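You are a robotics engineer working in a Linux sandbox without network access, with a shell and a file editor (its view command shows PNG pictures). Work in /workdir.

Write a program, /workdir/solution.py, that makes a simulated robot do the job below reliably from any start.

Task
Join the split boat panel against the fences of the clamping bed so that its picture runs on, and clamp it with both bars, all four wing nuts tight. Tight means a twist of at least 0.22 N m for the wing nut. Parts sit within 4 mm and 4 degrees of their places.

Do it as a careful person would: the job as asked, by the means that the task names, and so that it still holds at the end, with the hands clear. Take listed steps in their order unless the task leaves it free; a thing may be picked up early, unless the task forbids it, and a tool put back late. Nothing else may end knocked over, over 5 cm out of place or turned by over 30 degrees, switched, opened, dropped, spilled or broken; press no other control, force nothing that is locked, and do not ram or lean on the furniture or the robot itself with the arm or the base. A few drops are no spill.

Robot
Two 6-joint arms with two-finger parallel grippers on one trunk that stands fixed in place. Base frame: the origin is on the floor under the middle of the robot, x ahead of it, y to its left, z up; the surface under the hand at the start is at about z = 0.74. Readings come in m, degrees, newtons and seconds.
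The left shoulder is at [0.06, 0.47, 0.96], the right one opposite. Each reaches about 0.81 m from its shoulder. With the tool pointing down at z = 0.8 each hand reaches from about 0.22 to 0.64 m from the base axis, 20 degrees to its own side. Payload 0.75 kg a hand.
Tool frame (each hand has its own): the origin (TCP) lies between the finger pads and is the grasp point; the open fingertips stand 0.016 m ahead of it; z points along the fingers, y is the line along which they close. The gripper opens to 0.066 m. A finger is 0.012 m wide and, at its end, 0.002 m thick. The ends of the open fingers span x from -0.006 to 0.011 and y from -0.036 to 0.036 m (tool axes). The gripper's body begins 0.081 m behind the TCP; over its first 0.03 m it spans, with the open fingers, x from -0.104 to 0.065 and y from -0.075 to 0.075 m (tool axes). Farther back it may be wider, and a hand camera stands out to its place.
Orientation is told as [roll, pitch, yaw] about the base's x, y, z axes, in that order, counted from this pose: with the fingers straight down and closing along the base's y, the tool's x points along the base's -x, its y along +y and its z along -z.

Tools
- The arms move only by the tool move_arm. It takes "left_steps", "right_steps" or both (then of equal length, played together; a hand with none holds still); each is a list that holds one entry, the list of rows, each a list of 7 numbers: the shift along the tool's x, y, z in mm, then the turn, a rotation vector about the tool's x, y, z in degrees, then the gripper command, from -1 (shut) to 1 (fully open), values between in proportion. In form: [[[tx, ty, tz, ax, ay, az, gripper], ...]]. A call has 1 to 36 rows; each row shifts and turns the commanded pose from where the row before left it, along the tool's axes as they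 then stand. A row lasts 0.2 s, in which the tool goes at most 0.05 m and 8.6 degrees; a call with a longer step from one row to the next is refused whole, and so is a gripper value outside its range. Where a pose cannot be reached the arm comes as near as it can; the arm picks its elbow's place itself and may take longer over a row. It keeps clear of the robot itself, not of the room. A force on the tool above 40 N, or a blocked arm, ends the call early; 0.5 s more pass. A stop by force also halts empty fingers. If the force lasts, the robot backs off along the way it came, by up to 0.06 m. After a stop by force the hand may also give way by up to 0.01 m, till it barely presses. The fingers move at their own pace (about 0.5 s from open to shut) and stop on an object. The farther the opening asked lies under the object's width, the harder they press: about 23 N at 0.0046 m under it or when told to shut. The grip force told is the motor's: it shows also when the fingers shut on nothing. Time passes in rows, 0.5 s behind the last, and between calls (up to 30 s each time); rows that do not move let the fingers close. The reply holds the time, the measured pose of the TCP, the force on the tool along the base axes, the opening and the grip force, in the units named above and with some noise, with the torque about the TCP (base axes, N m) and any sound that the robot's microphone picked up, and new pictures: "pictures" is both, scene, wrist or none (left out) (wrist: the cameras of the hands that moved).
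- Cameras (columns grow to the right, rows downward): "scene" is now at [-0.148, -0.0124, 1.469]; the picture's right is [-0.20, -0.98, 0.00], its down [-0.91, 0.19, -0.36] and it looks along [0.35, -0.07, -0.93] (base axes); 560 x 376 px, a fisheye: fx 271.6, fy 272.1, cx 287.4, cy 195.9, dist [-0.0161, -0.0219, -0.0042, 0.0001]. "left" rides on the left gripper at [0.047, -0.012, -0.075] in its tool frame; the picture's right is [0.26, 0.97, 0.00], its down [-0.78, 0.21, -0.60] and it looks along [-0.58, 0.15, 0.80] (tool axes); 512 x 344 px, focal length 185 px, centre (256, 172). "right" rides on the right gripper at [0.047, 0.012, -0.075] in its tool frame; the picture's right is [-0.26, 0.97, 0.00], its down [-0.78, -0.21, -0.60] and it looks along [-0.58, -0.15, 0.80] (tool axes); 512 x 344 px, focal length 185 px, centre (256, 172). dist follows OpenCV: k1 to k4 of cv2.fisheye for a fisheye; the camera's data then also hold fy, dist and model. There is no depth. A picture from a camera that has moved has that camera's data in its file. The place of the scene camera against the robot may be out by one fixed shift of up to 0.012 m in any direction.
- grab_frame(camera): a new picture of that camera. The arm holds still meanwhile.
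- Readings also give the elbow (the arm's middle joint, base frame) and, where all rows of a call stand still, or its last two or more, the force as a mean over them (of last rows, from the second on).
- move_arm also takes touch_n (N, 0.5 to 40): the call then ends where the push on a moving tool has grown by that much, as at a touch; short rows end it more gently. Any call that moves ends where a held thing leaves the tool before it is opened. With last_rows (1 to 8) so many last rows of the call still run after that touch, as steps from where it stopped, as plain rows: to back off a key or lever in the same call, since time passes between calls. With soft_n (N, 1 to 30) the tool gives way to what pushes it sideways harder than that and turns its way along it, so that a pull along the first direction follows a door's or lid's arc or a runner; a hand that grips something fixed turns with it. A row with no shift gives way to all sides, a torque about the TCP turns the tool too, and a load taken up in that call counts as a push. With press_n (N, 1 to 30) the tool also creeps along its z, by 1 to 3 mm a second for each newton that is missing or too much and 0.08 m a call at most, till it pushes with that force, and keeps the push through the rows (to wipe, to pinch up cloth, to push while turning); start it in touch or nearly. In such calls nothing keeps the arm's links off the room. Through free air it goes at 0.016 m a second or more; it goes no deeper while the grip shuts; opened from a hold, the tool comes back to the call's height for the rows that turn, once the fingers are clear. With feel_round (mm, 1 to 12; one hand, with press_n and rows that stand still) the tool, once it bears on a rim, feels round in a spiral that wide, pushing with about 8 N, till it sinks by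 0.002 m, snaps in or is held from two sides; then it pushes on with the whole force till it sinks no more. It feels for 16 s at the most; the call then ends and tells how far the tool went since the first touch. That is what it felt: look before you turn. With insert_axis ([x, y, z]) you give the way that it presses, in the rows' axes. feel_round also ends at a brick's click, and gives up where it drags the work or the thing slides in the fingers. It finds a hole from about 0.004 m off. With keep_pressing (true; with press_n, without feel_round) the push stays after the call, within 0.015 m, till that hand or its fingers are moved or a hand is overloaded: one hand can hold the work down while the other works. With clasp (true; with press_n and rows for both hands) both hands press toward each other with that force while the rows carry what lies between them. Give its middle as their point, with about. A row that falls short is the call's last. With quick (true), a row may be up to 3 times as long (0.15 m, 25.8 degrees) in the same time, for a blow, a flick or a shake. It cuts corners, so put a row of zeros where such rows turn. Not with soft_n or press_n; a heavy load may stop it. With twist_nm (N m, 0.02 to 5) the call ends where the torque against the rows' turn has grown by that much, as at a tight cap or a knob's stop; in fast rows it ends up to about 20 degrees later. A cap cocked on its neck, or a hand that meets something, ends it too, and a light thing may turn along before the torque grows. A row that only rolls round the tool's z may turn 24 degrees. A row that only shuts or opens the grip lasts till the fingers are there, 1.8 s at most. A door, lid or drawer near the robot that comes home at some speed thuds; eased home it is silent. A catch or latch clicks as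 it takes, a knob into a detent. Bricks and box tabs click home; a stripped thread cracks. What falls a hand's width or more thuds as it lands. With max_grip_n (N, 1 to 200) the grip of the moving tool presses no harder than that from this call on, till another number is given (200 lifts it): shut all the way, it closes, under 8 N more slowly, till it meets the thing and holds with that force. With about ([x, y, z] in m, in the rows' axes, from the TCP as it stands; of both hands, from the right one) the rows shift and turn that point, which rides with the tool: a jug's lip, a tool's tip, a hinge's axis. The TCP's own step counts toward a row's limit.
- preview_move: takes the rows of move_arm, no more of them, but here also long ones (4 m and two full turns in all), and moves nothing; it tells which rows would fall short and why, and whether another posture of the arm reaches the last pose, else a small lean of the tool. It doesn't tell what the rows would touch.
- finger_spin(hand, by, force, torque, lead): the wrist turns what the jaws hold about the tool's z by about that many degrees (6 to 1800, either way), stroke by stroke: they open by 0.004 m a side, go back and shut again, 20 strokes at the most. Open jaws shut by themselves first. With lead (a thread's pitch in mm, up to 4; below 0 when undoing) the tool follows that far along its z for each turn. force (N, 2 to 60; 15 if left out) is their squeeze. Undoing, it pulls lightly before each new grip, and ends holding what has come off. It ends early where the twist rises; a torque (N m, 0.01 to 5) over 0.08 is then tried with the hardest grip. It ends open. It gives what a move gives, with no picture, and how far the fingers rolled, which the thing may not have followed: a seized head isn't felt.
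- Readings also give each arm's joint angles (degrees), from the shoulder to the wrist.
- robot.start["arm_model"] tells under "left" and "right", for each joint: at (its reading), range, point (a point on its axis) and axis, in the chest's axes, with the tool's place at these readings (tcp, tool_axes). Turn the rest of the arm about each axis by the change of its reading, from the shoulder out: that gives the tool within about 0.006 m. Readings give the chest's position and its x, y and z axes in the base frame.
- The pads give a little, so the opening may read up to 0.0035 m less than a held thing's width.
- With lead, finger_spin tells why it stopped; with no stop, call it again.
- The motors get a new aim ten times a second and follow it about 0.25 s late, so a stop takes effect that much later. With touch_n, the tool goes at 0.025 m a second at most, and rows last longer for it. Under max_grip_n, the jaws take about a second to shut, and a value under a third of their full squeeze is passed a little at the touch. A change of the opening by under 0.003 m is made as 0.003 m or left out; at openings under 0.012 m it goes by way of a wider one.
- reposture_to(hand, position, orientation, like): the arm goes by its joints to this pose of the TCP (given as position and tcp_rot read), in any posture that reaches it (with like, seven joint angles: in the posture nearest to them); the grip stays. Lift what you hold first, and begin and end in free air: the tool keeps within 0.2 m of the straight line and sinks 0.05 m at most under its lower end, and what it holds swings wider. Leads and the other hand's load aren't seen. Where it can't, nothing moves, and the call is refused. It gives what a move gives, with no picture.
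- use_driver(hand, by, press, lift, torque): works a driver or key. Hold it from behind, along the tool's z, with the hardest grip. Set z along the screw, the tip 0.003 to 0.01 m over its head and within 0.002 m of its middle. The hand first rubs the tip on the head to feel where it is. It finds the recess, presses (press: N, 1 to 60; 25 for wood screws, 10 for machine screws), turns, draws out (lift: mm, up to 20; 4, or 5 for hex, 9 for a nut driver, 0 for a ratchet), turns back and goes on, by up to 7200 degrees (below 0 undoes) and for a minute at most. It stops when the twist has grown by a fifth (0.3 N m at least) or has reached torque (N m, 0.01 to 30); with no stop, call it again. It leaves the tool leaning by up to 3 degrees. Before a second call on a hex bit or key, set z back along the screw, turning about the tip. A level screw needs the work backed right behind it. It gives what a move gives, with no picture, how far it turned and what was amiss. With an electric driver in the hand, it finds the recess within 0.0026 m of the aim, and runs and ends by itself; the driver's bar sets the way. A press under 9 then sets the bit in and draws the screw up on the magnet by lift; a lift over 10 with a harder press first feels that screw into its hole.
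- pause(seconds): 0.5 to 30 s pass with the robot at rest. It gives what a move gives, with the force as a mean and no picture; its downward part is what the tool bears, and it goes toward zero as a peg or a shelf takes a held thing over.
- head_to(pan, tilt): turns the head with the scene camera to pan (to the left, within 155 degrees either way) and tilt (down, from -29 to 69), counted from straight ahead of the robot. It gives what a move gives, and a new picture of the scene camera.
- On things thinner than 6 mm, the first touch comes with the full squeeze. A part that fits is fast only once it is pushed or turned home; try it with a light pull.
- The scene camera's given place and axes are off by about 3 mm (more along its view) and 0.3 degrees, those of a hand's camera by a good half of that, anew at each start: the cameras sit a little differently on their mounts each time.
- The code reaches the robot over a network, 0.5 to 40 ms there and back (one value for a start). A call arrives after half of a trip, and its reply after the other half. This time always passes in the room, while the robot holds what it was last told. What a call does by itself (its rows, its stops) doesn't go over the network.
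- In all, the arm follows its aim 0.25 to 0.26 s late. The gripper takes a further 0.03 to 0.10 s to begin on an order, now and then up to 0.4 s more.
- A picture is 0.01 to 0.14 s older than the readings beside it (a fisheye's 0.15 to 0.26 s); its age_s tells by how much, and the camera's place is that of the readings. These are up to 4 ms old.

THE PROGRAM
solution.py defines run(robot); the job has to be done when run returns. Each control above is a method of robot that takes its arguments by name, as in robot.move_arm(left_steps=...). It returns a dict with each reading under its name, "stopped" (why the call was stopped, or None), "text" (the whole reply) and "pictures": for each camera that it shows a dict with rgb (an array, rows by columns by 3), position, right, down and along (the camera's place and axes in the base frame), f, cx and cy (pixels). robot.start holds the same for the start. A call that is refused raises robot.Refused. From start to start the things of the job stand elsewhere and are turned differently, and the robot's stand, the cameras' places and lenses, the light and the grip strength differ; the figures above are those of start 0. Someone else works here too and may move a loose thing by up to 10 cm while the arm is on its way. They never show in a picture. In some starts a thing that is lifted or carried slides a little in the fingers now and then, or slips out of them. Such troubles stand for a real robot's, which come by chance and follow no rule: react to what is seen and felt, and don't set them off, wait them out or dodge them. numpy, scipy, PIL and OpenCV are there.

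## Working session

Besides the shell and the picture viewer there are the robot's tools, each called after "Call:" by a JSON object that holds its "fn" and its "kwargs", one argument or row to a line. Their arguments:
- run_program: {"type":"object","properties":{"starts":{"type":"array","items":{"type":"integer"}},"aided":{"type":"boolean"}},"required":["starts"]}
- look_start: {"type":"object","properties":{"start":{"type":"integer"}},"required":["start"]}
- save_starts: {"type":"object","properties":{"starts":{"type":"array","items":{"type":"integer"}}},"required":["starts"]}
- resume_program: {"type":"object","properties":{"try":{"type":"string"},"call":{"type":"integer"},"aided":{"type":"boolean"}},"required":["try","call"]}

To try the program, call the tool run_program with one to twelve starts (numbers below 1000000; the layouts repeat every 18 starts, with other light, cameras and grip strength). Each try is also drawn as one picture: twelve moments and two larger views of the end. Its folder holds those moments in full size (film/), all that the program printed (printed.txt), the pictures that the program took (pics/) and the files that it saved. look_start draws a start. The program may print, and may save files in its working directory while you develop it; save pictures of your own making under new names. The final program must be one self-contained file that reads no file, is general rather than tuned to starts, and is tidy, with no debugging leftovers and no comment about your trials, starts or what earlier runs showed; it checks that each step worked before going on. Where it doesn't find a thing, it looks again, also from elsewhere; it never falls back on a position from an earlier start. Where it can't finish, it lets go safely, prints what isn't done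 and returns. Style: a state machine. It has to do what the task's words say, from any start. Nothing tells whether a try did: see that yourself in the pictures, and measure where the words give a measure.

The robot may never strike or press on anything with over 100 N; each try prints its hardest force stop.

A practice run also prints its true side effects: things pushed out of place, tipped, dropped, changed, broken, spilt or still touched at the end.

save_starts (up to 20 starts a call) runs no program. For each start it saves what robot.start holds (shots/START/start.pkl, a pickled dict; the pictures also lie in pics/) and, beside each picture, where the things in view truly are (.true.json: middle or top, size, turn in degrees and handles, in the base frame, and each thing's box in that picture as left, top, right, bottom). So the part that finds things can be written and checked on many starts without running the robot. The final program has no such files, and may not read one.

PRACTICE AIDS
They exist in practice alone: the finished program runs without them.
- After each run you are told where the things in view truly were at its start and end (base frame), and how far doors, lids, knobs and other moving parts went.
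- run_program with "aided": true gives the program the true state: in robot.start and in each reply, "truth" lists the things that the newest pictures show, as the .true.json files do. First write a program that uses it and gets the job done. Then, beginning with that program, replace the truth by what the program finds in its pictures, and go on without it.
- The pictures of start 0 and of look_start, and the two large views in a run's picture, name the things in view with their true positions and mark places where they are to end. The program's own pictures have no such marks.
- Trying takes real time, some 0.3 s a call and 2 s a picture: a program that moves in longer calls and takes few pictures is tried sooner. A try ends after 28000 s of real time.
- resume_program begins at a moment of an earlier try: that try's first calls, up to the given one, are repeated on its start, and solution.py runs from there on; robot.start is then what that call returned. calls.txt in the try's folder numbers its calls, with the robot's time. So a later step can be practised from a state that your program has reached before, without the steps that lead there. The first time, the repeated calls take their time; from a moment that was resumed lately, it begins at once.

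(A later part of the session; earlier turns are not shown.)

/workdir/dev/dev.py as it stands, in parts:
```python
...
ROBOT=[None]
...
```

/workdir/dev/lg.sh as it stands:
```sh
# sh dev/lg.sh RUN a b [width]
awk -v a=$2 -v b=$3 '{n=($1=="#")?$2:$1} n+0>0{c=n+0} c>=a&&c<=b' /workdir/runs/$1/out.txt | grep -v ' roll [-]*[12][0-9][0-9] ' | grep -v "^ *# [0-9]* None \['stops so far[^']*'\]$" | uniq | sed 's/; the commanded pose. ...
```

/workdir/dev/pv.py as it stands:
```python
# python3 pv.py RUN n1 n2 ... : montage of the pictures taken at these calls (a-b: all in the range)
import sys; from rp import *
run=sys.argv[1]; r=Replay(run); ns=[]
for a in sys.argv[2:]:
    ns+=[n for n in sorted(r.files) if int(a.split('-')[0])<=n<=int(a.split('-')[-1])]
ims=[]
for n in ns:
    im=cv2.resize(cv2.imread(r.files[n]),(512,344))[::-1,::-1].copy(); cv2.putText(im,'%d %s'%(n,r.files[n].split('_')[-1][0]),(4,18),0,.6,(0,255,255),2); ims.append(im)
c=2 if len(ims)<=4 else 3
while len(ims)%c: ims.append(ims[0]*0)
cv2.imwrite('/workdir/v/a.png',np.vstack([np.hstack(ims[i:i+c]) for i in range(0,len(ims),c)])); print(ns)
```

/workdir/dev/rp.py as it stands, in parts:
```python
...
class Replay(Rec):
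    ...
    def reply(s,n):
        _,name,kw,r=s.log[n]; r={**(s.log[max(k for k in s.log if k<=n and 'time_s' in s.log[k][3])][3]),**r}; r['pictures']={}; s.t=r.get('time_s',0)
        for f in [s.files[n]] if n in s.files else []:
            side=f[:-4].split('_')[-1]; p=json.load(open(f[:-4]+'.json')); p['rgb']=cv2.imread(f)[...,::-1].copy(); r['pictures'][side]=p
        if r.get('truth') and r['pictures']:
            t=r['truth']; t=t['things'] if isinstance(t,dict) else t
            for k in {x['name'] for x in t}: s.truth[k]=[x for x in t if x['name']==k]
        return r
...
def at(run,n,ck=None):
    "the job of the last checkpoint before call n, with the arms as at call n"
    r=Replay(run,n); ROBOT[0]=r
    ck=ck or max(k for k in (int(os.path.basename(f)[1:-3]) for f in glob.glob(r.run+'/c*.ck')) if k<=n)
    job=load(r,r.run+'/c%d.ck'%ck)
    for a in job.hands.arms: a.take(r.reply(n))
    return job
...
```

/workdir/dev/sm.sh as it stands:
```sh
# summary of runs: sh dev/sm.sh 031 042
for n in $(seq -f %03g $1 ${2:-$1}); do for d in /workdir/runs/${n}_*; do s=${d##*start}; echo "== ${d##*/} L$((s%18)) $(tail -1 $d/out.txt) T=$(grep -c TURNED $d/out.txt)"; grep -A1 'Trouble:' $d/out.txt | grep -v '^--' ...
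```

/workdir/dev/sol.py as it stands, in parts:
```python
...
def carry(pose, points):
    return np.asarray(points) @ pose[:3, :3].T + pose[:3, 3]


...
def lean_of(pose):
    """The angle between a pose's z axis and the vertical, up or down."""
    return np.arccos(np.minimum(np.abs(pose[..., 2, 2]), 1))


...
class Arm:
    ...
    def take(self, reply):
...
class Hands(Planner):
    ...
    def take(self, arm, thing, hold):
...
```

Call:
{"fn": "run_program", "kwargs": {
  "starts": [96,99,108,109,111,112,113,114,117,118,120,125],
  "aided": true
}}

```text
start 96: the program ran to its end; ended at 1654 s after 925 calls; force stops 0; side effects: none; picture: runs/049_start96/film.png
truly, at the start (base frame, m): sun piece middle [0.528, -0.334, 0.762], turned -90.0 degrees; red sail piece middle [0.497, 0.172, 0.762], turned -99.0 degrees; white sail piece middle [0.528, -0.25, 0.762], turned -90.0 degrees; sprig piece middle [0.528, 0.252, 0.762], turned -90.0 degrees; clamping bar middle [0.333, 0.159, 0.76], turned 104.0 degrees; clamping bar middle [0.368, -0.205, 0.762], turned -90.0 degrees; wing nut middle [0.571, 0.379, 0.748], turned 111.0 degrees; wing nut middle [0.468, 0.364, 0.75], turned -12.0 degrees; wing nut middle [0.43, -0.452, 0.75], turned -157.0 degrees; clamp work board middle [0.493, -0.045, 0.749], turned -90.0 degrees; clamping bed middle [0.523, -0.045, 0.786], turned -90.0 degrees; blue work t-shirt middle [0.532, 0.502, 0.784], its own corners (two of the hem, then the upper outer ends) [[0.626, 0.51, 0.744], [0.522, 0.483, 0.742], [0.613, 0.631, 0.752], [0.601, 0.443, 0.741]], the middle of its top edge [0.422, 0.534, 0.744], 12% lying open
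truly, at the end (base frame, m): sun piece middle [0.523, 0.014, 0.782], turned -90.0 degrees; red sail piece middle [0.523, -0.023, 0.782], turned -90.0 degrees; white sail piece middle [0.523, -0.066, 0.782], turned -90.0 degrees; sprig piece middle [0.524, -0.106, 0.782], turned -90.0 degrees; clamping bar middle [0.468, -0.047, 0.802], turned -89.0 degrees; clamping bar middle [0.578, -0.046, 0.802], turned 90.0 degrees; wing nut middle [0.577, 0.07, 0.824], turned -59.0 degrees; wing nut middle [0.469, -0.161, 0.824], turned -110.0 degrees; wing nut middle [0.467, 0.069, 0.824], turned 150.0 degrees; blue work t-shirt middle [0.532, 0.502, 0.784], its own corners (two of the hem, then the upper outer ends) [[0.626, 0.51, 0.744], [0.522, 0.483, 0.742], [0.613, 0.631, 0.752], [0.601, 0.443, 0.741]], the middle of its top edge [0.422, 0.534, 0.744], 12% lying open

start 99: the program ran to its end; ended at 1891 s after 1122 calls; force stops 0; side effects: none; picture: runs/049_start99/film.png
truly, at the start (base frame, m): sun piece middle [0.628, -0.383, 0.762], turned -90.0 degrees; red sail piece middle [0.628, 0.116, 0.762], turned -90.0 degrees; white sail piece middle [0.628, -0.3, 0.762], turned -90.0 degrees; sprig piece middle [0.688, 0.231, 0.762], turned -84.0 degrees; clamping bar middle [0.458, 0.042, 0.762], turned 78.0 degrees; clamping bar middle [0.468, -0.255, 0.762], turned -90.0 degrees; wing nut middle [0.718, 0.334, 0.749], turned 180.0 degrees; wing nut middle [0.62, -0.451, 0.761], turned 36.0 degrees; wing nut middle [0.548, 0.32, 0.75], turned -122.0 degrees; wing nut middle [0.489, -0.458, 0.761], turned -105.0 degrees; clamp work board middle [0.594, -0.095, 0.749], turned -90.0 degrees; clamping bed middle [0.623, -0.095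, 0.786], turned -90.0 degrees
truly, at the end (base frame, m): sun piece middle [0.62, -0.034, 0.782], turned -91.0 degrees; red sail piece middle [0.619, -0.071, 0.782], turned -91.0 degrees; white sail piece middle [0.618, -0.115, 0.782], turned -92.0 degrees; sprig piece middle [0.617, -0.155, 0.782], turned -92.0 degrees; clamping bar middle [0.675, -0.093, 0.802], turned 89.0 degrees; clamping bar middle [0.564, -0.092, 0.802], turned 89.0 degrees; wing nut middle [0.676, 0.021, 0.824], turned -16.0 degrees; wing nut middle [0.566, 0.023, 0.824], turned 30.0 degrees; blue work t-shirt middle [0.632, 0.453, 0.784], its own corners (two of the hem, then the upper outer ends) [[0.726, 0.461, 0.744], [0.621, 0.434, 0.742], [0.713, 0.581, 0.752], [0.701, 0.393, 0.741]], the middle of its top edge [0.522, 0.484, 0.744], 12% lying open

start 108: the program ran to its end; ended at 1447 s after 838 calls; force stops 0; side effects: none; picture: runs/049_start108/film.png
truly, at the start (base frame, m): sun piece middle [0.474, -0.245, 0.762], turned 92.0 degrees; red sail piece middle [0.478, 0.266, 0.762], turned -90.0 degrees; white sail piece middle [0.478, -0.15, 0.762], turned -90.0 degrees; sprig piece middle [0.478, 0.352, 0.762], turned -90.0 degrees; clamping bar middle [0.318, 0.215, 0.762], turned -90.0 degrees; clamping bar middle [0.318, -0.105, 0.762], turned -90.0 degrees; wing nut middle [0.594, 0.426, 0.761], turned 48.0 degrees; wing nut middle [0.425, 0.469, 0.749], turned -86.0 degrees; wing nut middle [0.421, -0.339, 0.761], turned 8.0 degrees; clamp work board middle [0.443, 0.055, 0.749], turned -90.0 degrees; clamping bed middle [0.473, 0.055, 0.786], turned -90.0 degrees; blue work t-shirt middle [0.482, 0.602, 0.784], its own corners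 (two of the hem, then the upper outer ends) [[0.576, 0.61, 0.744], [0.472, 0.583, 0.742], [0.563, 0.731, 0.752], [0.551, 0.543, 0.741]], the middle of its top edge [0.372, 0.634, 0.744], 12% lying open; clamp leaflet middle [0.736, 0.15, 0.873], turned -91.0 degrees
truly, at the end (base frame, m): sun piece middle [0.462, 0.117, 0.782], turned -85.0 degrees; red sail piece middle [0.466, 0.08, 0.782], turned -85.0 degrees; white sail piece middle [0.468, 0.037, 0.782], turned -85.0 degrees; sprig piece middle [0.472, -0.002, 0.782], turned -85.0 degrees; clamping bar middle [0.412, 0.053, 0.802], turned -85.0 degrees; clamping bar middle [0.522, 0.063, 0.802], turned -85.0 degrees; wing nut middle [0.403, 0.168, 0.824], turned -27.0 degrees; wing nut middle [0.422, -0.061, 0.824], turned 82.0 degrees; wing nut middle [0.531, -0.052, 0.824], turned -47.0 degrees; blue work t-shirt middle [0.482, 0.602, 0.783], its own corners (two of the hem, then the upper outer ends) [[0.576, 0.61, 0.743], [0.472, 0.583, 0.742], [0.562, 0.732, 0.752], [0.551, 0.543, 0.741]], the middle of its top edge [0.372, 0.634, 0.744], 12% lying open

start 109: the program ran to its end; ended at 1477 s after 875 calls; force stops 0; side effects: none; picture: runs/049_start109/film.png
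truly, at the start (base frame, m): sun piece middle [0.478, -0.283, 0.762], turned -90.0 degrees; red sail piece middle [0.491, 0.189, 0.762], turned -88.0 degrees; white sail piece middle [0.478, -0.2, 0.762], turned -90.0 degrees; sprig piece middle [0.478, 0.302, 0.762], turned -90.0 degrees; clamping bar middle [0.318, 0.165, 0.762], turned -90.0 degrees; clamping bar middle [0.31, -0.134, 0.762], turned 83.0 degrees; wing nut middle [0.543, 0.39, 0.761], turned -70.0 degrees; wing nut middle [0.498, -0.376, 0.761], turned 169.0 degrees; wing nut middle [0.457, 0.386, 0.761], turned 77.0 degrees; wing nut middle [0.336, -0.33, 0.761], turned -153.0 degrees; clamp work board middle [0.443, 0.005, 0.749], turned -90.0 degrees; clamping bed middle [0.473, 0.005, 0.786], turned -90.0 degrees
truly, at the end (base frame, m): sun piece middle [0.47, 0.07, 0.782], turned -90.0 degrees; red sail piece middle [0.47, 0.032, 0.782], turned -90.0 degrees; white sail piece middle [0.47, -0.011, 0.782], turned -90.0 degrees; sprig piece middle [0.47, -0.05, 0.782], turned -90.0 degrees; clamping bar middle [0.416, 0.008, 0.802], turned 90.0 degrees; clamping bar middle [0.525, 0.009, 0.802], turned 90.0 degrees; wing nut middle [0.525, 0.124, 0.824], turned 29.0 degrees; wing nut middle [0.415, 0.124, 0.824], turned -28.0 degrees; wing nut middle [0.415, -0.106, 0.824], turned -101.0 degrees; blue work t-shirt middle [0.482, 0.552, 0.784], its own corners (two of the hem, then the upper outer ends) [[0.576, 0.56, 0.744], [0.472, 0.533, 0.742], [0.563, 0.681, 0.752], [0.551, 0.493, 0.741]], the middle of its top edge [0.372, 0.584, 0.744], 12% lying open

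start 111: the program ran to its end; ended at 1378 s after 778 calls; force stops 0; side effects: none; picture: runs/049_start111/film.png
truly, at the start (base frame, m): sun piece middle [0.528, -0.334, 0.762], turned -90.0 degrees; red sail piece middle [0.518, 0.179, 0.762], turned -84.0 degrees; white sail piece middle [0.528, -0.25, 0.762], turned -90.0 degrees; sprig piece middle [0.528, 0.252, 0.762], turned -90.0 degrees; clamping bar middle [0.314, 0.164, 0.753], turned -89.0 degrees; clamping bar middle [0.368, -0.205, 0.762], turned -90.0 degrees; wing nut middle [0.527, 0.318, 0.761], turned 57.0 degrees; wing nut middle [0.455, 0.339, 0.761], turned -100.0 degrees; wing nut middle [0.391, -0.437, 0.761], turned 23.0 degrees; clamp work board middle [0.493, -0.045, 0.749], turned -90.0 degrees; clamping bed middle [0.523, -0.045, 0.786], turned -90.0 degrees
truly, at the end (base frame, m): sun piece middle [0.519, 0.015, 0.782], turned -90.0 degrees; red sail piece middle [0.519, -0.022, 0.782], turned -90.0 degrees; white sail piece middle [0.519, -0.066, 0.782], turned -90.0 degrees; sprig piece middle [0.519, -0.105, 0.782], turned -90.0 degrees; clamping bar middle [0.574, -0.046, 0.802], turned -91.0 degrees; clamping bar middle [0.463, -0.047, 0.802], turned 90.0 degrees; wing nut middle [0.464, 0.069, 0.824], turned 149.0 degrees; wing nut middle [0.573, -0.161, 0.824], turned -119.0 degrees; wing nut middle [0.574, 0.069, 0.824], turned -60.0 degrees; wing nut middle [0.463, -0.161, 0.824], turned -121.0 degrees; blue work t-shirt middle [0.532, 0.502, 0.784], its own corners (two of the hem, then the upper outer ends) [[0.626, 0.51, 0.744], [0.522, 0.483, 0.742], [0.613, 0.631, 0.752], [0.601, 0.443, 0.741]], the middle of its top edge [0.422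, 0.534, 0.744], 12% lying open

start 112: the program ran to its end; ended at 1441 s after 815 calls; force stops 0; side effects: none; picture: runs/049_start112/film.png
truly, at the start (base frame, m): sun piece middle [0.407, -0.391, 0.762], turned -3.0 degrees; red sail piece middle [0.428, 0.166, 0.762], turned -90.0 degrees; white sail piece middle [0.428, -0.25, 0.762], turned -90.0 degrees; sprig piece middle [0.428, 0.252, 0.762], turned -90.0 degrees; clamping bar middle [0.238, 0.171, 0.761], turned 108.0 degrees; clamping bar middle [0.268, -0.205, 0.762], turned -90.0 degrees; wing nut middle [0.483, 0.321, 0.761], turned 44.0 degrees; wing nut middle [0.504, -0.391, 0.761], turned 51.0 degrees; wing nut middle [0.297, 0.364, 0.75], turned -39.0 degrees; wing nut middle [0.329, -0.463, 0.747], turned -20.0 degrees; clamping bed middle [0.423, -0.045, 0.786], turned -90.0 degrees; clamp work board middle [0.393, -0.045, 0.749], turned -90.0 degrees; clamp leaflet middle [0.686, 0.038, 0.873], turned -83.0 degrees; blue work t-shirt middle [0.432, 0.502, 0.784], its own corners (two of the hem, then the upper outer ends) [[0.526, 0.51, 0.744], [0.422, 0.483, 0.742], [0.513, 0.631, 0.752], [0.501, 0.443, 0.741]], the middle of its top edge [0.322, 0.534, 0.744], 12% lying open
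truly, at the end (base frame, m): sun piece middle [0.424, 0.016, 0.782], turned -90.0 degrees; red sail piece middle [0.424, -0.021, 0.782], turned -90.0 degrees; white sail piece middle [0.423, -0.064, 0.782], turned -90.0 degrees; sprig piece middle [0.423, -0.103, 0.782], turned -90.0 degrees; clamping bar middle [0.478, -0.046, 0.802], turned 89.0 degrees; clamping bar middle [0.369, -0.045, 0.802], turned -90.0 degrees; wing nut middle [0.369, 0.071, 0.824], turned 149.0 degrees; wing nut middle [0.367, -0.159, 0.824], turned 56.0 degrees; wing nut middle [0.479, 0.07, 0.824], turned 120.0 degrees; wing nut middle [0.477, -0.16, 0.824], turned 63.0 degrees; blue work t-shirt middle [0.432, 0.502, 0.784], its own corners (two of the hem, then the upper outer ends) [[0.526, 0.51, 0.744], [0.422, 0.483, 0.742], [0.513, 0.631, 0.752], [0.501, 0.443, 0.741]], the middle of its top edge [0.322, 0.534, 0.744], 12% lying open

start 113: the program ran to its end; ended at 1361 s after 822 calls; force stops 0; side effects: none; picture: runs/049_start113/film.png
truly, at the start (base frame, m): sun piece middle [0.528, -0.433, 0.762], turned -90.0 degrees; red sail piece middle [0.528, 0.066, 0.762], turned -90.0 degrees; white sail piece middle [0.528, -0.35, 0.762], turned -90.0 degrees; sprig piece middle [0.528, 0.152, 0.762], turned -90.0 degrees; clamping bar middle [0.368, 0.015, 0.762], turned -90.0 degrees; clamping bar middle [0.368, -0.305, 0.762], turned -90.0 degrees; wing nut middle [0.592, 0.239, 0.761], turned -5.0 degrees; wing nut middle [0.393, 0.198, 0.761], turned 128.0 degrees; wing nut middle [0.44, -0.506, 0.761], turned -177.0 degrees; clamping bed middle [0.523, -0.145, 0.786], turned -90.0 degrees; clamp work board middle [0.493, -0.145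, 0.749], turned -90.0 degrees; clamp leaflet middle [0.774, -0.136, 0.873], turned -90.0 degrees
truly, at the end (base frame, m): sun piece middle [0.519, -0.083, 0.782], turned -90.0 degrees; red sail piece middle [0.519, -0.12, 0.782], turned -90.0 degrees; white sail piece middle [0.519, -0.163, 0.782], turned -90.0 degrees; sprig piece middle [0.519, -0.202, 0.782], turned -90.0 degrees; clamping bar middle [0.574, -0.144, 0.802], turned -90.0 degrees; clamping bar middle [0.463, -0.145, 0.802], turned -90.0 degrees; wing nut middle [0.464, -0.029, 0.824], turned 105.0 degrees; wing nut middle [0.464, -0.259, 0.824], turned 29.0 degrees; wing nut middle [0.574, -0.029, 0.824], turned -104.0 degrees; wing nut middle [0.574, -0.259, 0.824], turned 51.0 degrees; blue work t-shirt middle [0.532, 0.402, 0.784], its own corners (two of the hem, then the upper outer ends) [[0.626, 0.41, 0.744], [0.522, 0.383, 0.742], [0.613, 0.531, 0.752], [0.601, 0.343, 0.741]], the middle of its top edge [0.422, 0.434, 0.744], 12% lying open; folded work t-shirt middle [0.513, 0.746, 0.769], turned -89.0 degrees; folded work t-shirt middle [0.53, 0.751, 0.749], turned -91.0 degrees; clamp work board middle [0.488, -0.143, 0.749], turned -90.0 degrees; clamping bed middle [0.519, -0.144, 0.786], turned -90.0 degrees

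start 114: the program ran to its end; ended at 1631 s after 968 calls; force stops 1, the hardest at 40 N; side effects: none; picture: runs/049_start114/film.png
truly, at the start (base frame, m): sun piece middle [0.528, -0.334, 0.762], turned -90.0 degrees; red sail piece middle [0.497, 0.172, 0.762], turned -99.0 degrees; white sail piece middle [0.528, -0.25, 0.762], turned -90.0 degrees; sprig piece middle [0.528, 0.252, 0.762], turned -90.0 degrees; clamping bar middle [0.333, 0.159, 0.76], turned 104.0 degrees; clamping bar middle [0.368, -0.205, 0.762], turned -90.0 degrees; wing nut middle [0.571, 0.379, 0.748], turned 111.0 degrees; wing nut middle [0.468, 0.364, 0.75], turned -12.0 degrees; wing nut middle [0.43, -0.452, 0.75], turned -157.0 degrees; blue work t-shirt middle [0.532, 0.502, 0.784], its own corners (two of the hem, then the upper outer ends) [[0.626, 0.51, 0.744], [0.522, 0.483, 0.742], [0.613, 0.631, 0.752], [0.601, 0.443, 0.741]], the middle of its top edge [0.422, 0.534, 0.744], 12% lying open; clamp work board middle [0.493, -0.045, 0.749], turned -90.0 degrees; clamping bed middle [0.523, -0.045, 0.786], turned -90.0 degrees
truly, at the end (base frame, m): sun piece middle [0.517, 0.017, 0.782], turned -91.0 degrees; red sail piece middle [0.516, -0.02, 0.782], turned -91.0 degrees; white sail piece middle [0.516, -0.063, 0.782], turned -91.0 degrees; sprig piece middle [0.515, -0.102, 0.782], turned -91.0 degrees; clamping bar middle [0.461, -0.042, 0.802], turned -91.0 degrees; clamping bar middle [0.571, -0.044, 0.802], turned 89.0 degrees; wing nut middle [0.573, 0.072, 0.824], turned -60.0 degrees; wing nut middle [0.459, -0.156, 0.824], turned -104.0 degrees; wing nut middle [0.463, 0.074, 0.824], turned 150.0 degrees; wing nut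 middle [0.569, -0.158, 0.824], turned -116.0 degrees; blue work t-shirt middle [0.532, 0.502, 0.784], its own corners (two of the hem, then the upper outer ends) [[0.626, 0.51, 0.744], [0.522, 0.483, 0.742], [0.613, 0.631, 0.752], [0.601, 0.443, 0.741]], the middle of its top edge [0.422, 0.534, 0.744], 12% lying open

start 117: the program ran to its end; ended at 2546 s after 1623 calls; force stops 0; side effects: none; picture: runs/049_start117/film.png
truly, at the start (base frame, m): sun piece middle [0.628, -0.383, 0.762], turned -90.0 degrees; red sail piece middle [0.628, 0.116, 0.762], turned -90.0 degrees; white sail piece middle [0.628, -0.3, 0.762], turned -90.0 degrees; sprig piece middle [0.688, 0.231, 0.762], turned -84.0 degrees; clamping bar middle [0.458, 0.042, 0.762], turned 78.0 degrees; clamping bar middle [0.468, -0.255, 0.762], turned -90.0 degrees; wing nut middle [0.62, -0.451, 0.761], turned 36.0 degrees; wing nut middle [0.489, -0.458, 0.761], turned -105.0 degrees; folded work t-shirt middle [0.612, 0.796, 0.769], turned -89.0 degrees; folded work t-shirt middle [0.629, 0.801, 0.749], turned -91.0 degrees; clamp work board middle [0.594, -0.095, 0.749], turned -90.0 degrees; blue work t-shirt middle [0.632, 0.453, 0.784], its own corners (two of the hem, then the upper outer ends) [[0.726, 0.461, 0.744], [0.621, 0.434, 0.742], [0.713, 0.581, 0.752], [0.701, 0.393, 0.741]], the middle of its top edge [0.522, 0.484, 0.744], 12% lying open
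truly, at the end (base frame, m): sun piece middle [0.459, 0.012, 0.782], turned -90.0 degrees; red sail piece middle [0.459, -0.025, 0.782], turned -90.0 degrees; white sail piece middle [0.458, -0.068, 0.782], turned -90.0 degrees; sprig piece middle [0.463, -0.107, 0.786], turned -90.0 degrees; clamping bar middle [0.513, -0.047, 0.814], turned 90.0 degrees; clamping bar middle [0.403, -0.049, 0.803], turned 90.0 degrees; wing nut middle [0.514, 0.066, 0.821], turned 9.0 degrees; wing nut middle [0.403, -0.164, 0.826], turned -77.0 degrees; wing nut middle [0.528, -0.151, 0.786], turned 90.0 degrees; blue work t-shirt middle [0.632, 0.453, 0.784], its own corners (two of the hem, then the upper outer ends) [[0.726, 0.461, 0.744], [0.621, 0.434, 0.742], [0.713, 0.581, 0.752], [0.701, 0.393, 0.741]], the middle of its top edge [0.522, 0.484, 0.744], 12% lying open

start 118: the program ran to its end; ended at 1739 s after 1023 calls; force stops 0; side effects: none; picture: runs/049_start118/film.png
truly, at the start (base frame, m): sun piece middle [0.528, -0.333, 0.762], turned -90.0 degrees; red sail piece middle [0.528, 0.166, 0.762], turned -90.0 degrees; white sail piece middle [0.506, -0.26, 0.762], turned -91.0 degrees; sprig piece middle [0.528, 0.252, 0.762], turned -90.0 degrees; clamping bar middle [0.331, 0.156, 0.759], turned -97.0 degrees; clamping bar middle [0.368, -0.205, 0.762], turned -90.0 degrees; wing nut middle [0.595, 0.34, 0.761], turned 75.0 degrees; wing nut middle [0.428, 0.314, 0.761], turned -15.0 degrees; clamp work board middle [0.493, -0.045, 0.749], turned -90.0 degrees; clamping bed middle [0.523, -0.045, 0.786], turned -90.0 degrees
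truly, at the end (base frame, m): sun piece middle [0.519, 0.015, 0.782], turned -91.0 degrees; red sail piece middle [0.519, -0.022, 0.782], turned -91.0 degrees; white sail piece middle [0.518, -0.065, 0.782], turned -91.0 degrees; sprig piece middle [0.517, -0.104, 0.782], turned -91.0 degrees; clamping bar middle [0.462, -0.046, 0.802], turned 89.0 degrees; clamping bar middle [0.572, -0.047, 0.802], turned 89.0 degrees; wing nut middle [0.575, 0.069, 0.824], turned -60.0 degrees; wing nut middle [0.571, -0.161, 0.824], turned 56.0 degrees; wing nut middle [0.465, 0.07, 0.824], turned 149.0 degrees; wing nut middle [0.461, -0.159, 0.824], turned -106.0 degrees; blue work t-shirt middle [0.532, 0.502, 0.784], its own corners (two of the hem, then the upper outer ends) [[0.626, 0.51, 0.744], [0.522, 0.483, 0.742], [0.613, 0.631, 0.752], [0.601, 0.443, 0.741]], the middle of its top edge [0.422, 0.534, 0.744], 12% lying open

start 120: the program ran to its end; ended at 1663 s after 992 calls; force stops 0; side effects: none; picture: runs/049_start120/film.png
truly, at the start (base frame, m): sun piece middle [0.478, -0.383, 0.762], turned -90.0 degrees; red sail piece middle [0.478, 0.116, 0.762], turned -90.0 degrees; white sail piece middle [0.444, -0.309, 0.762], turned -99.0 degrees; sprig piece middle [0.583, 0.195, 0.762], turned 80.0 degrees; clamping bar middle [0.318, 0.065, 0.762], turned -90.0 degrees; clamping bar middle [0.267, -0.313, 0.753], turned -90.0 degrees; wing nut middle [0.589, 0.27, 0.761], turned 126.0 degrees; wing nut middle [0.532, -0.476, 0.761], turned -128.0 degrees; wing nut middle [0.431, 0.242, 0.761], turned 72.0 degrees; wing nut middle [0.451, -0.502, 0.75], turned 158.0 degrees; clamp work board middle [0.444, -0.095, 0.749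], turned -90.0 degrees; clamping bed middle [0.473, -0.095, 0.786], turned -90.0 degrees; blue work t-shirt middle [0.482, 0.453, 0.784], its own corners (two of the hem, then the upper outer ends) [[0.576, 0.461, 0.744], [0.471, 0.434, 0.742], [0.563, 0.581, 0.752], [0.551, 0.393, 0.741]], the middle of its top edge [0.372, 0.484, 0.744], 12% lying open; clamp leaflet middle [0.72, -0.13, 0.873], turned -92.0 degrees
truly, at the end (base frame, m): sun piece middle [0.47, -0.036, 0.782], turned -92.0 degrees; red sail piece middle [0.468, -0.073, 0.782], turned -92.0 degrees; white sail piece middle [0.467, -0.116, 0.782], turned -92.0 degrees; sprig piece middle [0.466, -0.155, 0.782], turned -92.0 degrees; clamping bar middle [0.523, -0.097, 0.802], turned -92.0 degrees; clamping bar middle [0.412, -0.094, 0.802], turned -92.0 degrees; wing nut middle [0.526, 0.018, 0.824], turned 148.0 degrees; wing nut middle [0.409, -0.209, 0.824], turned -120.0 degrees; wing nut middle [0.416, 0.021, 0.824], turned 149.0 degrees; wing nut middle [0.519, -0.212, 0.824], turned -117.0 degrees; blue work t-shirt middle [0.482, 0.453, 0.784], its own corners (two of the hem, then the upper outer ends) [[0.576, 0.461, 0.744], [0.471, 0.434, 0.742], [0.563, 0.581, 0.752], [0.551, 0.393, 0.741]], the middle of its top edge [0.372, 0.484, 0.744], 12% lying open; folded work t-shirt middle [0.462, 0.796, 0.769], turned -89.0 degrees; folded work t-shirt middle [0.479, 0.801, 0.749], turned -91.0 degrees

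start 125: the program ran to its end; ended at 1501 s after 921 calls; force stops 0; side effects: none; picture: runs/049_start125/film.png
truly, at the start (base frame, m): sun piece middle [0.528, -0.433, 0.762], turned -90.0 degrees; red sail piece middle [0.541, 0.066, 0.762], turned 83.0 degrees; white sail piece middle [0.528, -0.35, 0.762], turned -90.0 degrees; sprig piece middle [0.528, 0.152, 0.762], turned -90.0 degrees; clamping bar middle [0.327, 0.041, 0.758], turned 98.0 degrees; clamping bar middle [0.368, -0.305, 0.762], turned -90.0 degrees; wing nut middle [0.615, 0.272, 0.748], turned 147.0 degrees; wing nut middle [0.623, -0.536, 0.761], turned 100.0 degrees; wing nut middle [0.407, 0.231, 0.761], turned 55.0 degrees; wing nut middle [0.489, -0.493, 0.761], turned -104.0 degrees; clamp work board middle [0.494, -0.145, 0.749], turned -90.0 degrees; clamping bed middle [0.523, -0.145, 0.786], turned -90.0 degrees; blue work t-shirt middle [0.532, 0.403, 0.784], its own corners (two of the hem, then the upper outer ends) [[0.626, 0.411, 0.744], [0.521, 0.384, 0.742], [0.613, 0.531, 0.752], [0.601, 0.343, 0.741]], the middle of its top edge [0.422, 0.434, 0.744], 12% lying open
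truly, at the end (base frame, m): sun piece middle [0.519, -0.085, 0.782], turned -89.0 degrees; red sail piece middle [0.519, -0.122, 0.782], turned -89.0 degrees; white sail piece middle [0.519, -0.165, 0.782], turned -89.0 degrees; sprig piece middle [0.52, -0.204, 0.782], turned -89.0 degrees; clamping bar middle [0.463, -0.146, 0.802], turned 90.0 degrees; clamping bar middle [0.573, -0.146, 0.802], turned -90.0 degrees; wing nut middle [0.573, -0.03, 0.824], turned -148.0 degrees; wing nut middle [0.465, -0.261, 0.824], turned 66.0 degrees; wing nut middle [0.463, -0.031, 0.824], turned 76.0 degrees; wing nut middle [0.575, -0.26, 0.824], turned 38.0 degrees; blue work t-shirt middle [0.532, 0.403, 0.784], its own corners (two of the hem, then the upper outer ends) [[0.626, 0.411, 0.744], [0.521, 0.384, 0.742], [0.613, 0.531, 0.752], [0.601, 0.343, 0.741]], the middle of its top edge [0.422, 0.434, 0.744], 12% lying open; folded work t-shirt middle [0.512, 0.746, 0.769], turned -89.0 degrees; folded work t-shirt middle [0.529, 0.751, 0.749], turned -91.0 degrees; clamp work board middle [0.488, -0.146, 0.749], turned -89.0 degrees; clamping bed middle [0.519, -0.146, 0.786], turned -89.0 degrees
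```

```bash
cd /workdir; cp -r src src_bak7; sh dev/sm.sh 49 | grep -v 'END\|joined and' | cut -c1-150; grep 'hauled\|bench moved\|wings\|TURNED\|Trouble' runs/049_start117/out.txt | sed 's/  */ /g' | cut -c1-130 | head -40
```

```text
== 049_start108 L0 real 1574 cpu 125 T=10
   114 213 Trouble: the red sail piece is not where it was.
== 049_start109 L1 real 1519 cpu 135 T=10
   207 374 Trouble: the right arm was stopped: stopped in row 3 (right hand): the held thing left the tool; the commanded pose is now the measured one
   823 1402 Trouble: the fingers have sunk onto the bar.
   825 1405 Trouble: the left arm was held up on its way.
Not done: the sprig piece is not joined.
== 049_start111 L3 real 1415 cpu 126 T=10
== 049_start112 L4 real 1502 cpu 130 T=10
   191 361 Trouble: no clear way for the left arm.
== 049_start113 L5 real 1394 cpu 113 T=10
   504 858 Trouble: the fingers slip off a wing nut.
== 049_start114 L6 real 1638 cpu 154 T=10
   154 276 Trouble: the white sail piece is not where it was.
   375 593 Trouble: the bed is not where it should be.
== 049_start117 L9 real 2547 cpu 189 T=7
   231 396 Trouble: neither arm can push the sprig piece.
   235 399 Trouble: neither arm can push the sprig piece.
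   239 403 Trouble: neither arm can push the sprig piece.
   1002 1574 Trouble: the wing nut does not catch on its stud.
   1196 1829 Trouble: the wing nut does not catch on its stud.
   1393 2078 Trouble: the wing nut does not catch on its stud.
   1475 2263 Trouble: a wing nut does not come tight.
   1535 2390 Trouble: a wing nut is no longer on its stud.
   1623 2546 Trouble: the wing nut is not to be seen.
RuntimeError: dev cap
== 049_start118 L10 real 1785 cpu 117 T=10
   854 1437 Trouble: the wing nut does not catch on its stud.
== 049_start120 L12 real 1732 cpu 140 T=10
== 049_start125 L17 real 1534 cpu 117 T=10
== 049_start96 L6 real 1630 cpu 149 T=10
   169 308 Trouble: the sprig piece is not where it was.
   618 1134 Trouble: the left arm was held up on its way.
== 049_start99 L9 real 1948 cpu 158 T=10
   617 1078 Trouble: the fingers did not close on the wing nut as they should.
   628 1104 Trouble: neither arm can bring the wing nut to its place.
   636 1124 Trouble: neither arm can bring the wing nut to its place.
   644 1141 Trouble: neither arm can bring the wing nut to its place.
   652 1157 Trouble: neither arm can bring the wing nut to its place.
   660 1176 Trouble: neither arm can bring the wing nut to its place.
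Trouble: neither arm can push the sprig piece.
 233 398 bench moved (0.3,-0.3,-0.3|0.2/0.2) s0.64 n258 now [618.41 -96.49] [0.624, -0.094, 0.786]
Trouble: neither arm can push the sprig piece.
 237 401 bench moved (-0.1,0.3,-0.3|0.0/0.2) s0.64 n248 now [618.34 -96.04] [0.624, -0.094, 0.786]
Trouble: neither arm can push the sprig piece.
 241 404 bench moved (-0.0,-0.1,-0.4|-0.0/0.2) s0.64 n252 now [618.35 -96.19] [0.624, -0.094, 0.786]
 304 503 hauled right [ 1.86 -1.69 -0.21] lean 29
 304 503 bench moved (-163.9,-1.6,-0.1|0.4/0.5) s0.58 n73 now [454.64 -97.87] [0.624, -0.095, 0.786]
 309 510 bench moved (2.2,2.5,-0.2|0.1/0.0) s0.46 n149 now [456.83 -95.36] [0.462, -0.094, 0.786]
 439 737 wings (-55.4,115.3,67.4|149.4/0.5) s0.86 lean 0 left TRUE (5,-355,9|37/90) (-57,114,79|151/0) (-125,-365,9|-104/90)
 480 805 TURNED (-55, 115) 9
 552 919 wings (-55.3,-115.1,67.8|-178.9/0.1) s0.85 lean 0 right TRUE (-53,-116,79|2/0) (-57,114,74|71/0) (-125,-365,9|-104/90)
 592 989 TURNED (-55, -115) 8
 595 996 wings (-55.5,114.4,64.9|71.4/0.5) s0.79 lean 2 left TRUE (-53,-116,74|-61/0) (-57,114,74|71/0) (-126,-365,9|-104/90)
 632 1039 TURNED (-55, 115) 10
 635 1051 wings (-55.2,-114.7,63.0|118.0/0.3) s0.89 lean 1 right TRUE (-54,-115,74|-61/1) (-56,115,73|-161/0) (-127,-365,9|-104/90
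 645 1064 TURNED (-55, -115) 8
 648 1070 wings (-55.1,115.4,62.5|17.9/0.5) s0.86 lean 0 left TRUE (-54,-115,74|-77/1) (-56,115,73|-161/0) (-127,-365,9|-104/90)
 657 1082 TURNED (-55, 115) 10
 689 1134 hauled right [ 3.32 -2.04 -0.19] lean 0
 689 1134 bench moved (0.9,45.6,0.3|-0.3/0.5) s0.51 n106 now [456.08 -49.04] [0.461, -0.093, 0.786]
 694 1139 bench moved (-0.6,-1.1,0.1|-0.2/0.1) s0.55 n227 now [455.46 -50.09] [0.461, -0.048, 0.786]
 754 1231 wings (55.6,115.3,67.9|105.0/0.5) s0.94 lean 7 left TRUE (55,115,79|105/0) (-55,115,73|-172/0) (-130,-365,9|-105/90)
 791 1296 TURNED (55, 115) 9
Trouble: the wing nut does not catch on its stud.
1012 1588 bench moved (-1.5,-0.3,-0.4|-0.0/0.2) s0.64 n265 now [455.63 -50.84] [0.461, -0.049, 0.786]
Trouble: the wing nut does not catch on its stud.
1207 1844 bench moved (-1.3,0.1,-0.4|0.0/0.2) s0.64 n265 now [455.7 -50.48] [0.461, -0.049, 0.786]
Trouble: the wing nut does not catch on its stud.
1399 2085 bench moved (-1.2,-0.2,-0.5|-0.0/0.2) s0.61 n252 now [455.74 -50.67] [0.461, -0.049, 0.786]
1407 2099 wings (57.0,-114.0,67.1|165.4/2.7) s0.73 lean 1 right TRUE (55,115,74|-97/0) (-55,-115,74|-77/1) (-55,115,73|-172/0) (59
Trouble: a wing nut does not come tight.
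1479 2267 bench moved (-1.9,-0.4,-0.1|-0.2/0.2) s0.61 n244 now [453.77 -50.81] [0.459, -0.049, 0.786]
1482 2276 wings (55.3,114.0,65.5|83.2/0.1) s0.85 lean 7 left TRUE (56,115,74|-97/0) (-56,-115,74|-77/1) (-54,115,73|-172/0) (70,-1
1532 2379 TURNED (55, 115) 16
Trouble: a wing nut is no longer on its stud.
1538 2394 bench moved (-0.0,0.1,-0.5|0.0/0.2) s0.42 n118 now [453.51 -50.08] [0.459, -0.049, 0.786]
Trouble: the wing nut is not to be seen.
```

```bash
cd /workdir/dev; sh lg.sh 049_start117 205 350 150 | grep -v 'settle\|register\|aimed\|sun piece\|red sail' | grep 'sprig\|push\|by \|let go\|Trouble\|white' | head -50; python3 pv.py 049_start117 225-233 790-830 | tail -1
```

```text
 205 356 plan sprig piece (-35.1,23.7,50.0|-15.0/0.0) 7.3 r w42 29>29 (-4.8,-87.9,30.0|0.0/0.0)
 208 365 track sprig piece (-35.8,24.3,49.9|-15.2/0.6) s0.73 n268 TRUE (-36,26,50|-105/0)
 219 379 let go (0.5,-88.6,31.2|-0.1/0.3)
 221 381 push sprig piece [0. 1. 0.] 27.7
 228 392 by right lean 15
 231 396 track white sail piece (0.4,-20.0,30.0|0.2/0.0) s0.57 n123 TRUE (0,-20,30|-90/0)
 231 396 track sprig piece (4.0,-61.4,30.0|0.3/0.0) s0.63 n124 TRUE (4,-59,34|-90/2)
 231 396 push sprig piece [-1. -0. -0.] 5.8
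Trouble: neither arm can push the sprig piece.
 235 399 track white sail piece (0.2,-18.7,30.0|0.3/0.0) s0.53 n125 TRUE (0,-20,30|-90/0)
 235 399 track sprig piece (3.9,-61.2,30.0|0.4/0.0) s0.58 n162 TRUE (4,-59,34|-90/2)
 235 399 push sprig piece [-1. -0. -0.] 5.7
Trouble: neither arm can push the sprig piece.
 239 403 track white sail piece (0.2,-19.0,30.0|-0.0/0.0) s0.62 n131 TRUE (0,-20,30|-90/0)
 239 403 track sprig piece (4.0,-61.4,30.0|0.3/0.0) s0.59 n132 TRUE (4,-59,34|-90/2)
 239 403 push sprig piece [-1. -0. -0.] 5.8
Trouble: neither arm can push the sprig piece.
 243 406 track white sail piece (0.3,-18.5,30.0|-0.0/0.0) s0.59 n131 TRUE (0,-20,30|-90/0)
 243 406 track sprig piece (4.1,-61.2,30.0|0.4/0.0) s0.63 n172 TRUE (4,-59,34|-90/2)
 277 466 let go (-54.8,1.2,51.5|-90.2/0.3)
 283 474 track white sail piece (0.3,-20.4,30.0|0.3/0.0) s0.57 n111 TRUE (0,-19,30|-90/0)
 283 474 track sprig piece (3.6,-61.8,30.0|-0.3/0.0) s0.56 n141 TRUE (4,-58,34|-90/2)
 311 511 track white sail piece (0.2,-18.6,30.0|0.5/0.0) s0.45 n90 TRUE (0,-19,30|-89/0)
 311 511 track sprig piece (4.2,-61.4,30.0|-0.0/0.0) s0.55 n149 TRUE (5,-58,34|-89/2)
 346 570 let go (56.3,1.5,54.4|89.9/0.6)
[231, 233, 794, 796, 798, 804, 813, 815, 817, 824]
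```

```bash
cd /workdir/dev; sh lg.sh 049_start117 208 229 200; cat > /tmp/a.py <<'E'
from rp import *
job=at('049_start117',215); arm=job.hands.arms[1]; r=ROBOT[0]
for n in range(214,230):
    arm.take(r.reply(n)); t=r.log[n][3].get('truth'); t=t['things'] if isinstance(t,dict) else t or []
    print(n,r.log[n][1],carry(arm.pose,PAD)/MM,'lean %.1f'%(lean_of(arm.pose)/DEG),arm.force,'w %.1f'%(arm.width/MM),[(x['centre'],x.get('tilt')) for x in t if 'sprig' in x['name']])
E
python3 - < /tmp/a.py; python3 pv.py 049_start117 215 231 233 235
```

```text
 208 365 track sprig piece (-35.8,24.3,49.9|-15.2/0.6) s0.73 n268 TRUE (-36,26,50|-105/0)
 209 367 settle [-0.68 0.04 -0.84] 0.3
 210 368 settle [0.83 0.42 0.45] 0.4
 214 373 register [ 1.11 0.43 -0.19 -0.15 0.02 -0.19] s0.56 n107
 214 373 grip change [-1.04 -0.27 1.6 0.28 -2.63 0.56] s0.60 n288 w 41.3 (-11.8,-90.3,58.4|-0.0/2.8) TRUE (-11,-88,63|-90/1)
 215 374 settle [-0.7 -0.32 -1.99] 0.6
 217 376 settle [0.88 1.14 2.3 ] 0.3
 219 379 let go (0.5,-88.6,31.2|-0.1/0.3)
 221 381 push sprig piece [0. 1. 0.] 27.7
 223 386 settle [-0.34 -0.15 -2.24] 0.3
 224 387 settle [-0.04 0.83 0.17] 0.4
 228 392 by right lean 15
214 grab_frame [-10.04 -89.67  62.77] lean 30.1 [2.7 2.5 3. ] w 41.3 [([0.613, -0.182, 0.815], 1)]
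215 move_arm [ -4.   -87.65  44.33] lean 32.1 [-13.3  -8.2   2.5] w 41.3 [([0.619, -0.18, 0.796], 2)]
216 move_arm [ -2.29 -86.31  40.79] lean 32.6 [3.6 2.8 3.2] w 41.3 [([0.621, -0.179, 0.792], 3)]
217 move_arm [ -2.34 -86.1   39.73] lean 32.8 [4.1 2.7 3.6] w 41.3 [([0.621, -0.179, 0.791], 3)]
218 move_arm [ -0.22 -85.58  38.89] lean 33.8 [6.9 4.5 9.5] w 41.3 [([0.623, -0.178, 0.791], 4)]
219 move_arm [  2.13 -88.06  35.64] lean 32.3 [-14.7  -9.9   1.1] w 41.3 [([0.625, -0.18, 0.787], 2)]
220 move_arm [  3.52 -87.34  37.03] lean 32.3 [-11.   -7.1   2.4] w 51.5 [([0.625, -0.18, 0.786], 2)]
221 move_arm [-13.64 -87.58  68.32] lean 32.6 [12.5  7.7 -5.4] w 51.5 [([0.625, -0.18, 0.786], 2)]
222 move_arm [  -0.4  -126.99   60.1 ] lean 14.7 [4.8 2.  3.6] w 0.0 [([0.625, -0.18, 0.786], 2)]
223 move_arm [   0.99 -125.64   44.1 ] lean 14.9 [-0.7 -0.7  2.9] w 0.0 [([0.625, -0.18, 0.786], 2)]
224 move_arm [   1.29 -124.65   31.51] lean 14.9 [4.5 2.8 4.9] w 0.0 [([0.625, -0.18, 0.786], 2)]
225 move_arm [  3.15 -93.66  31.38] lean 15.0 [-16.1  -9.3   3. ] w 0.0 [([0.627, -0.154, 0.786], 2)]
226 move_arm [  4.25 -93.09  31.  ] lean 14.8 [-21.5 -13.5   2.9] w 0.0 [([0.628, -0.153, 0.786], 2)]
227 move_arm [  5.16 -97.24  34.97] lean 15.3 [21.5 10.9 -3.6] w 0.0 [([0.628, -0.153, 0.786], 2)]
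228 move_arm [  1.98 -98.94  62.25] lean 15.3 [19.9  9.1 -3.4] w 0.0 [([0.628, -0.153, 0.786], 2)]
229 move_arm [-38.76  -6.73 128.9 ] lean 14.2 [-20.5 -15.9  -2.8] w 0.0 [([0.628, -0.153, 0.786], 2)]
[231, 233, 235]
```

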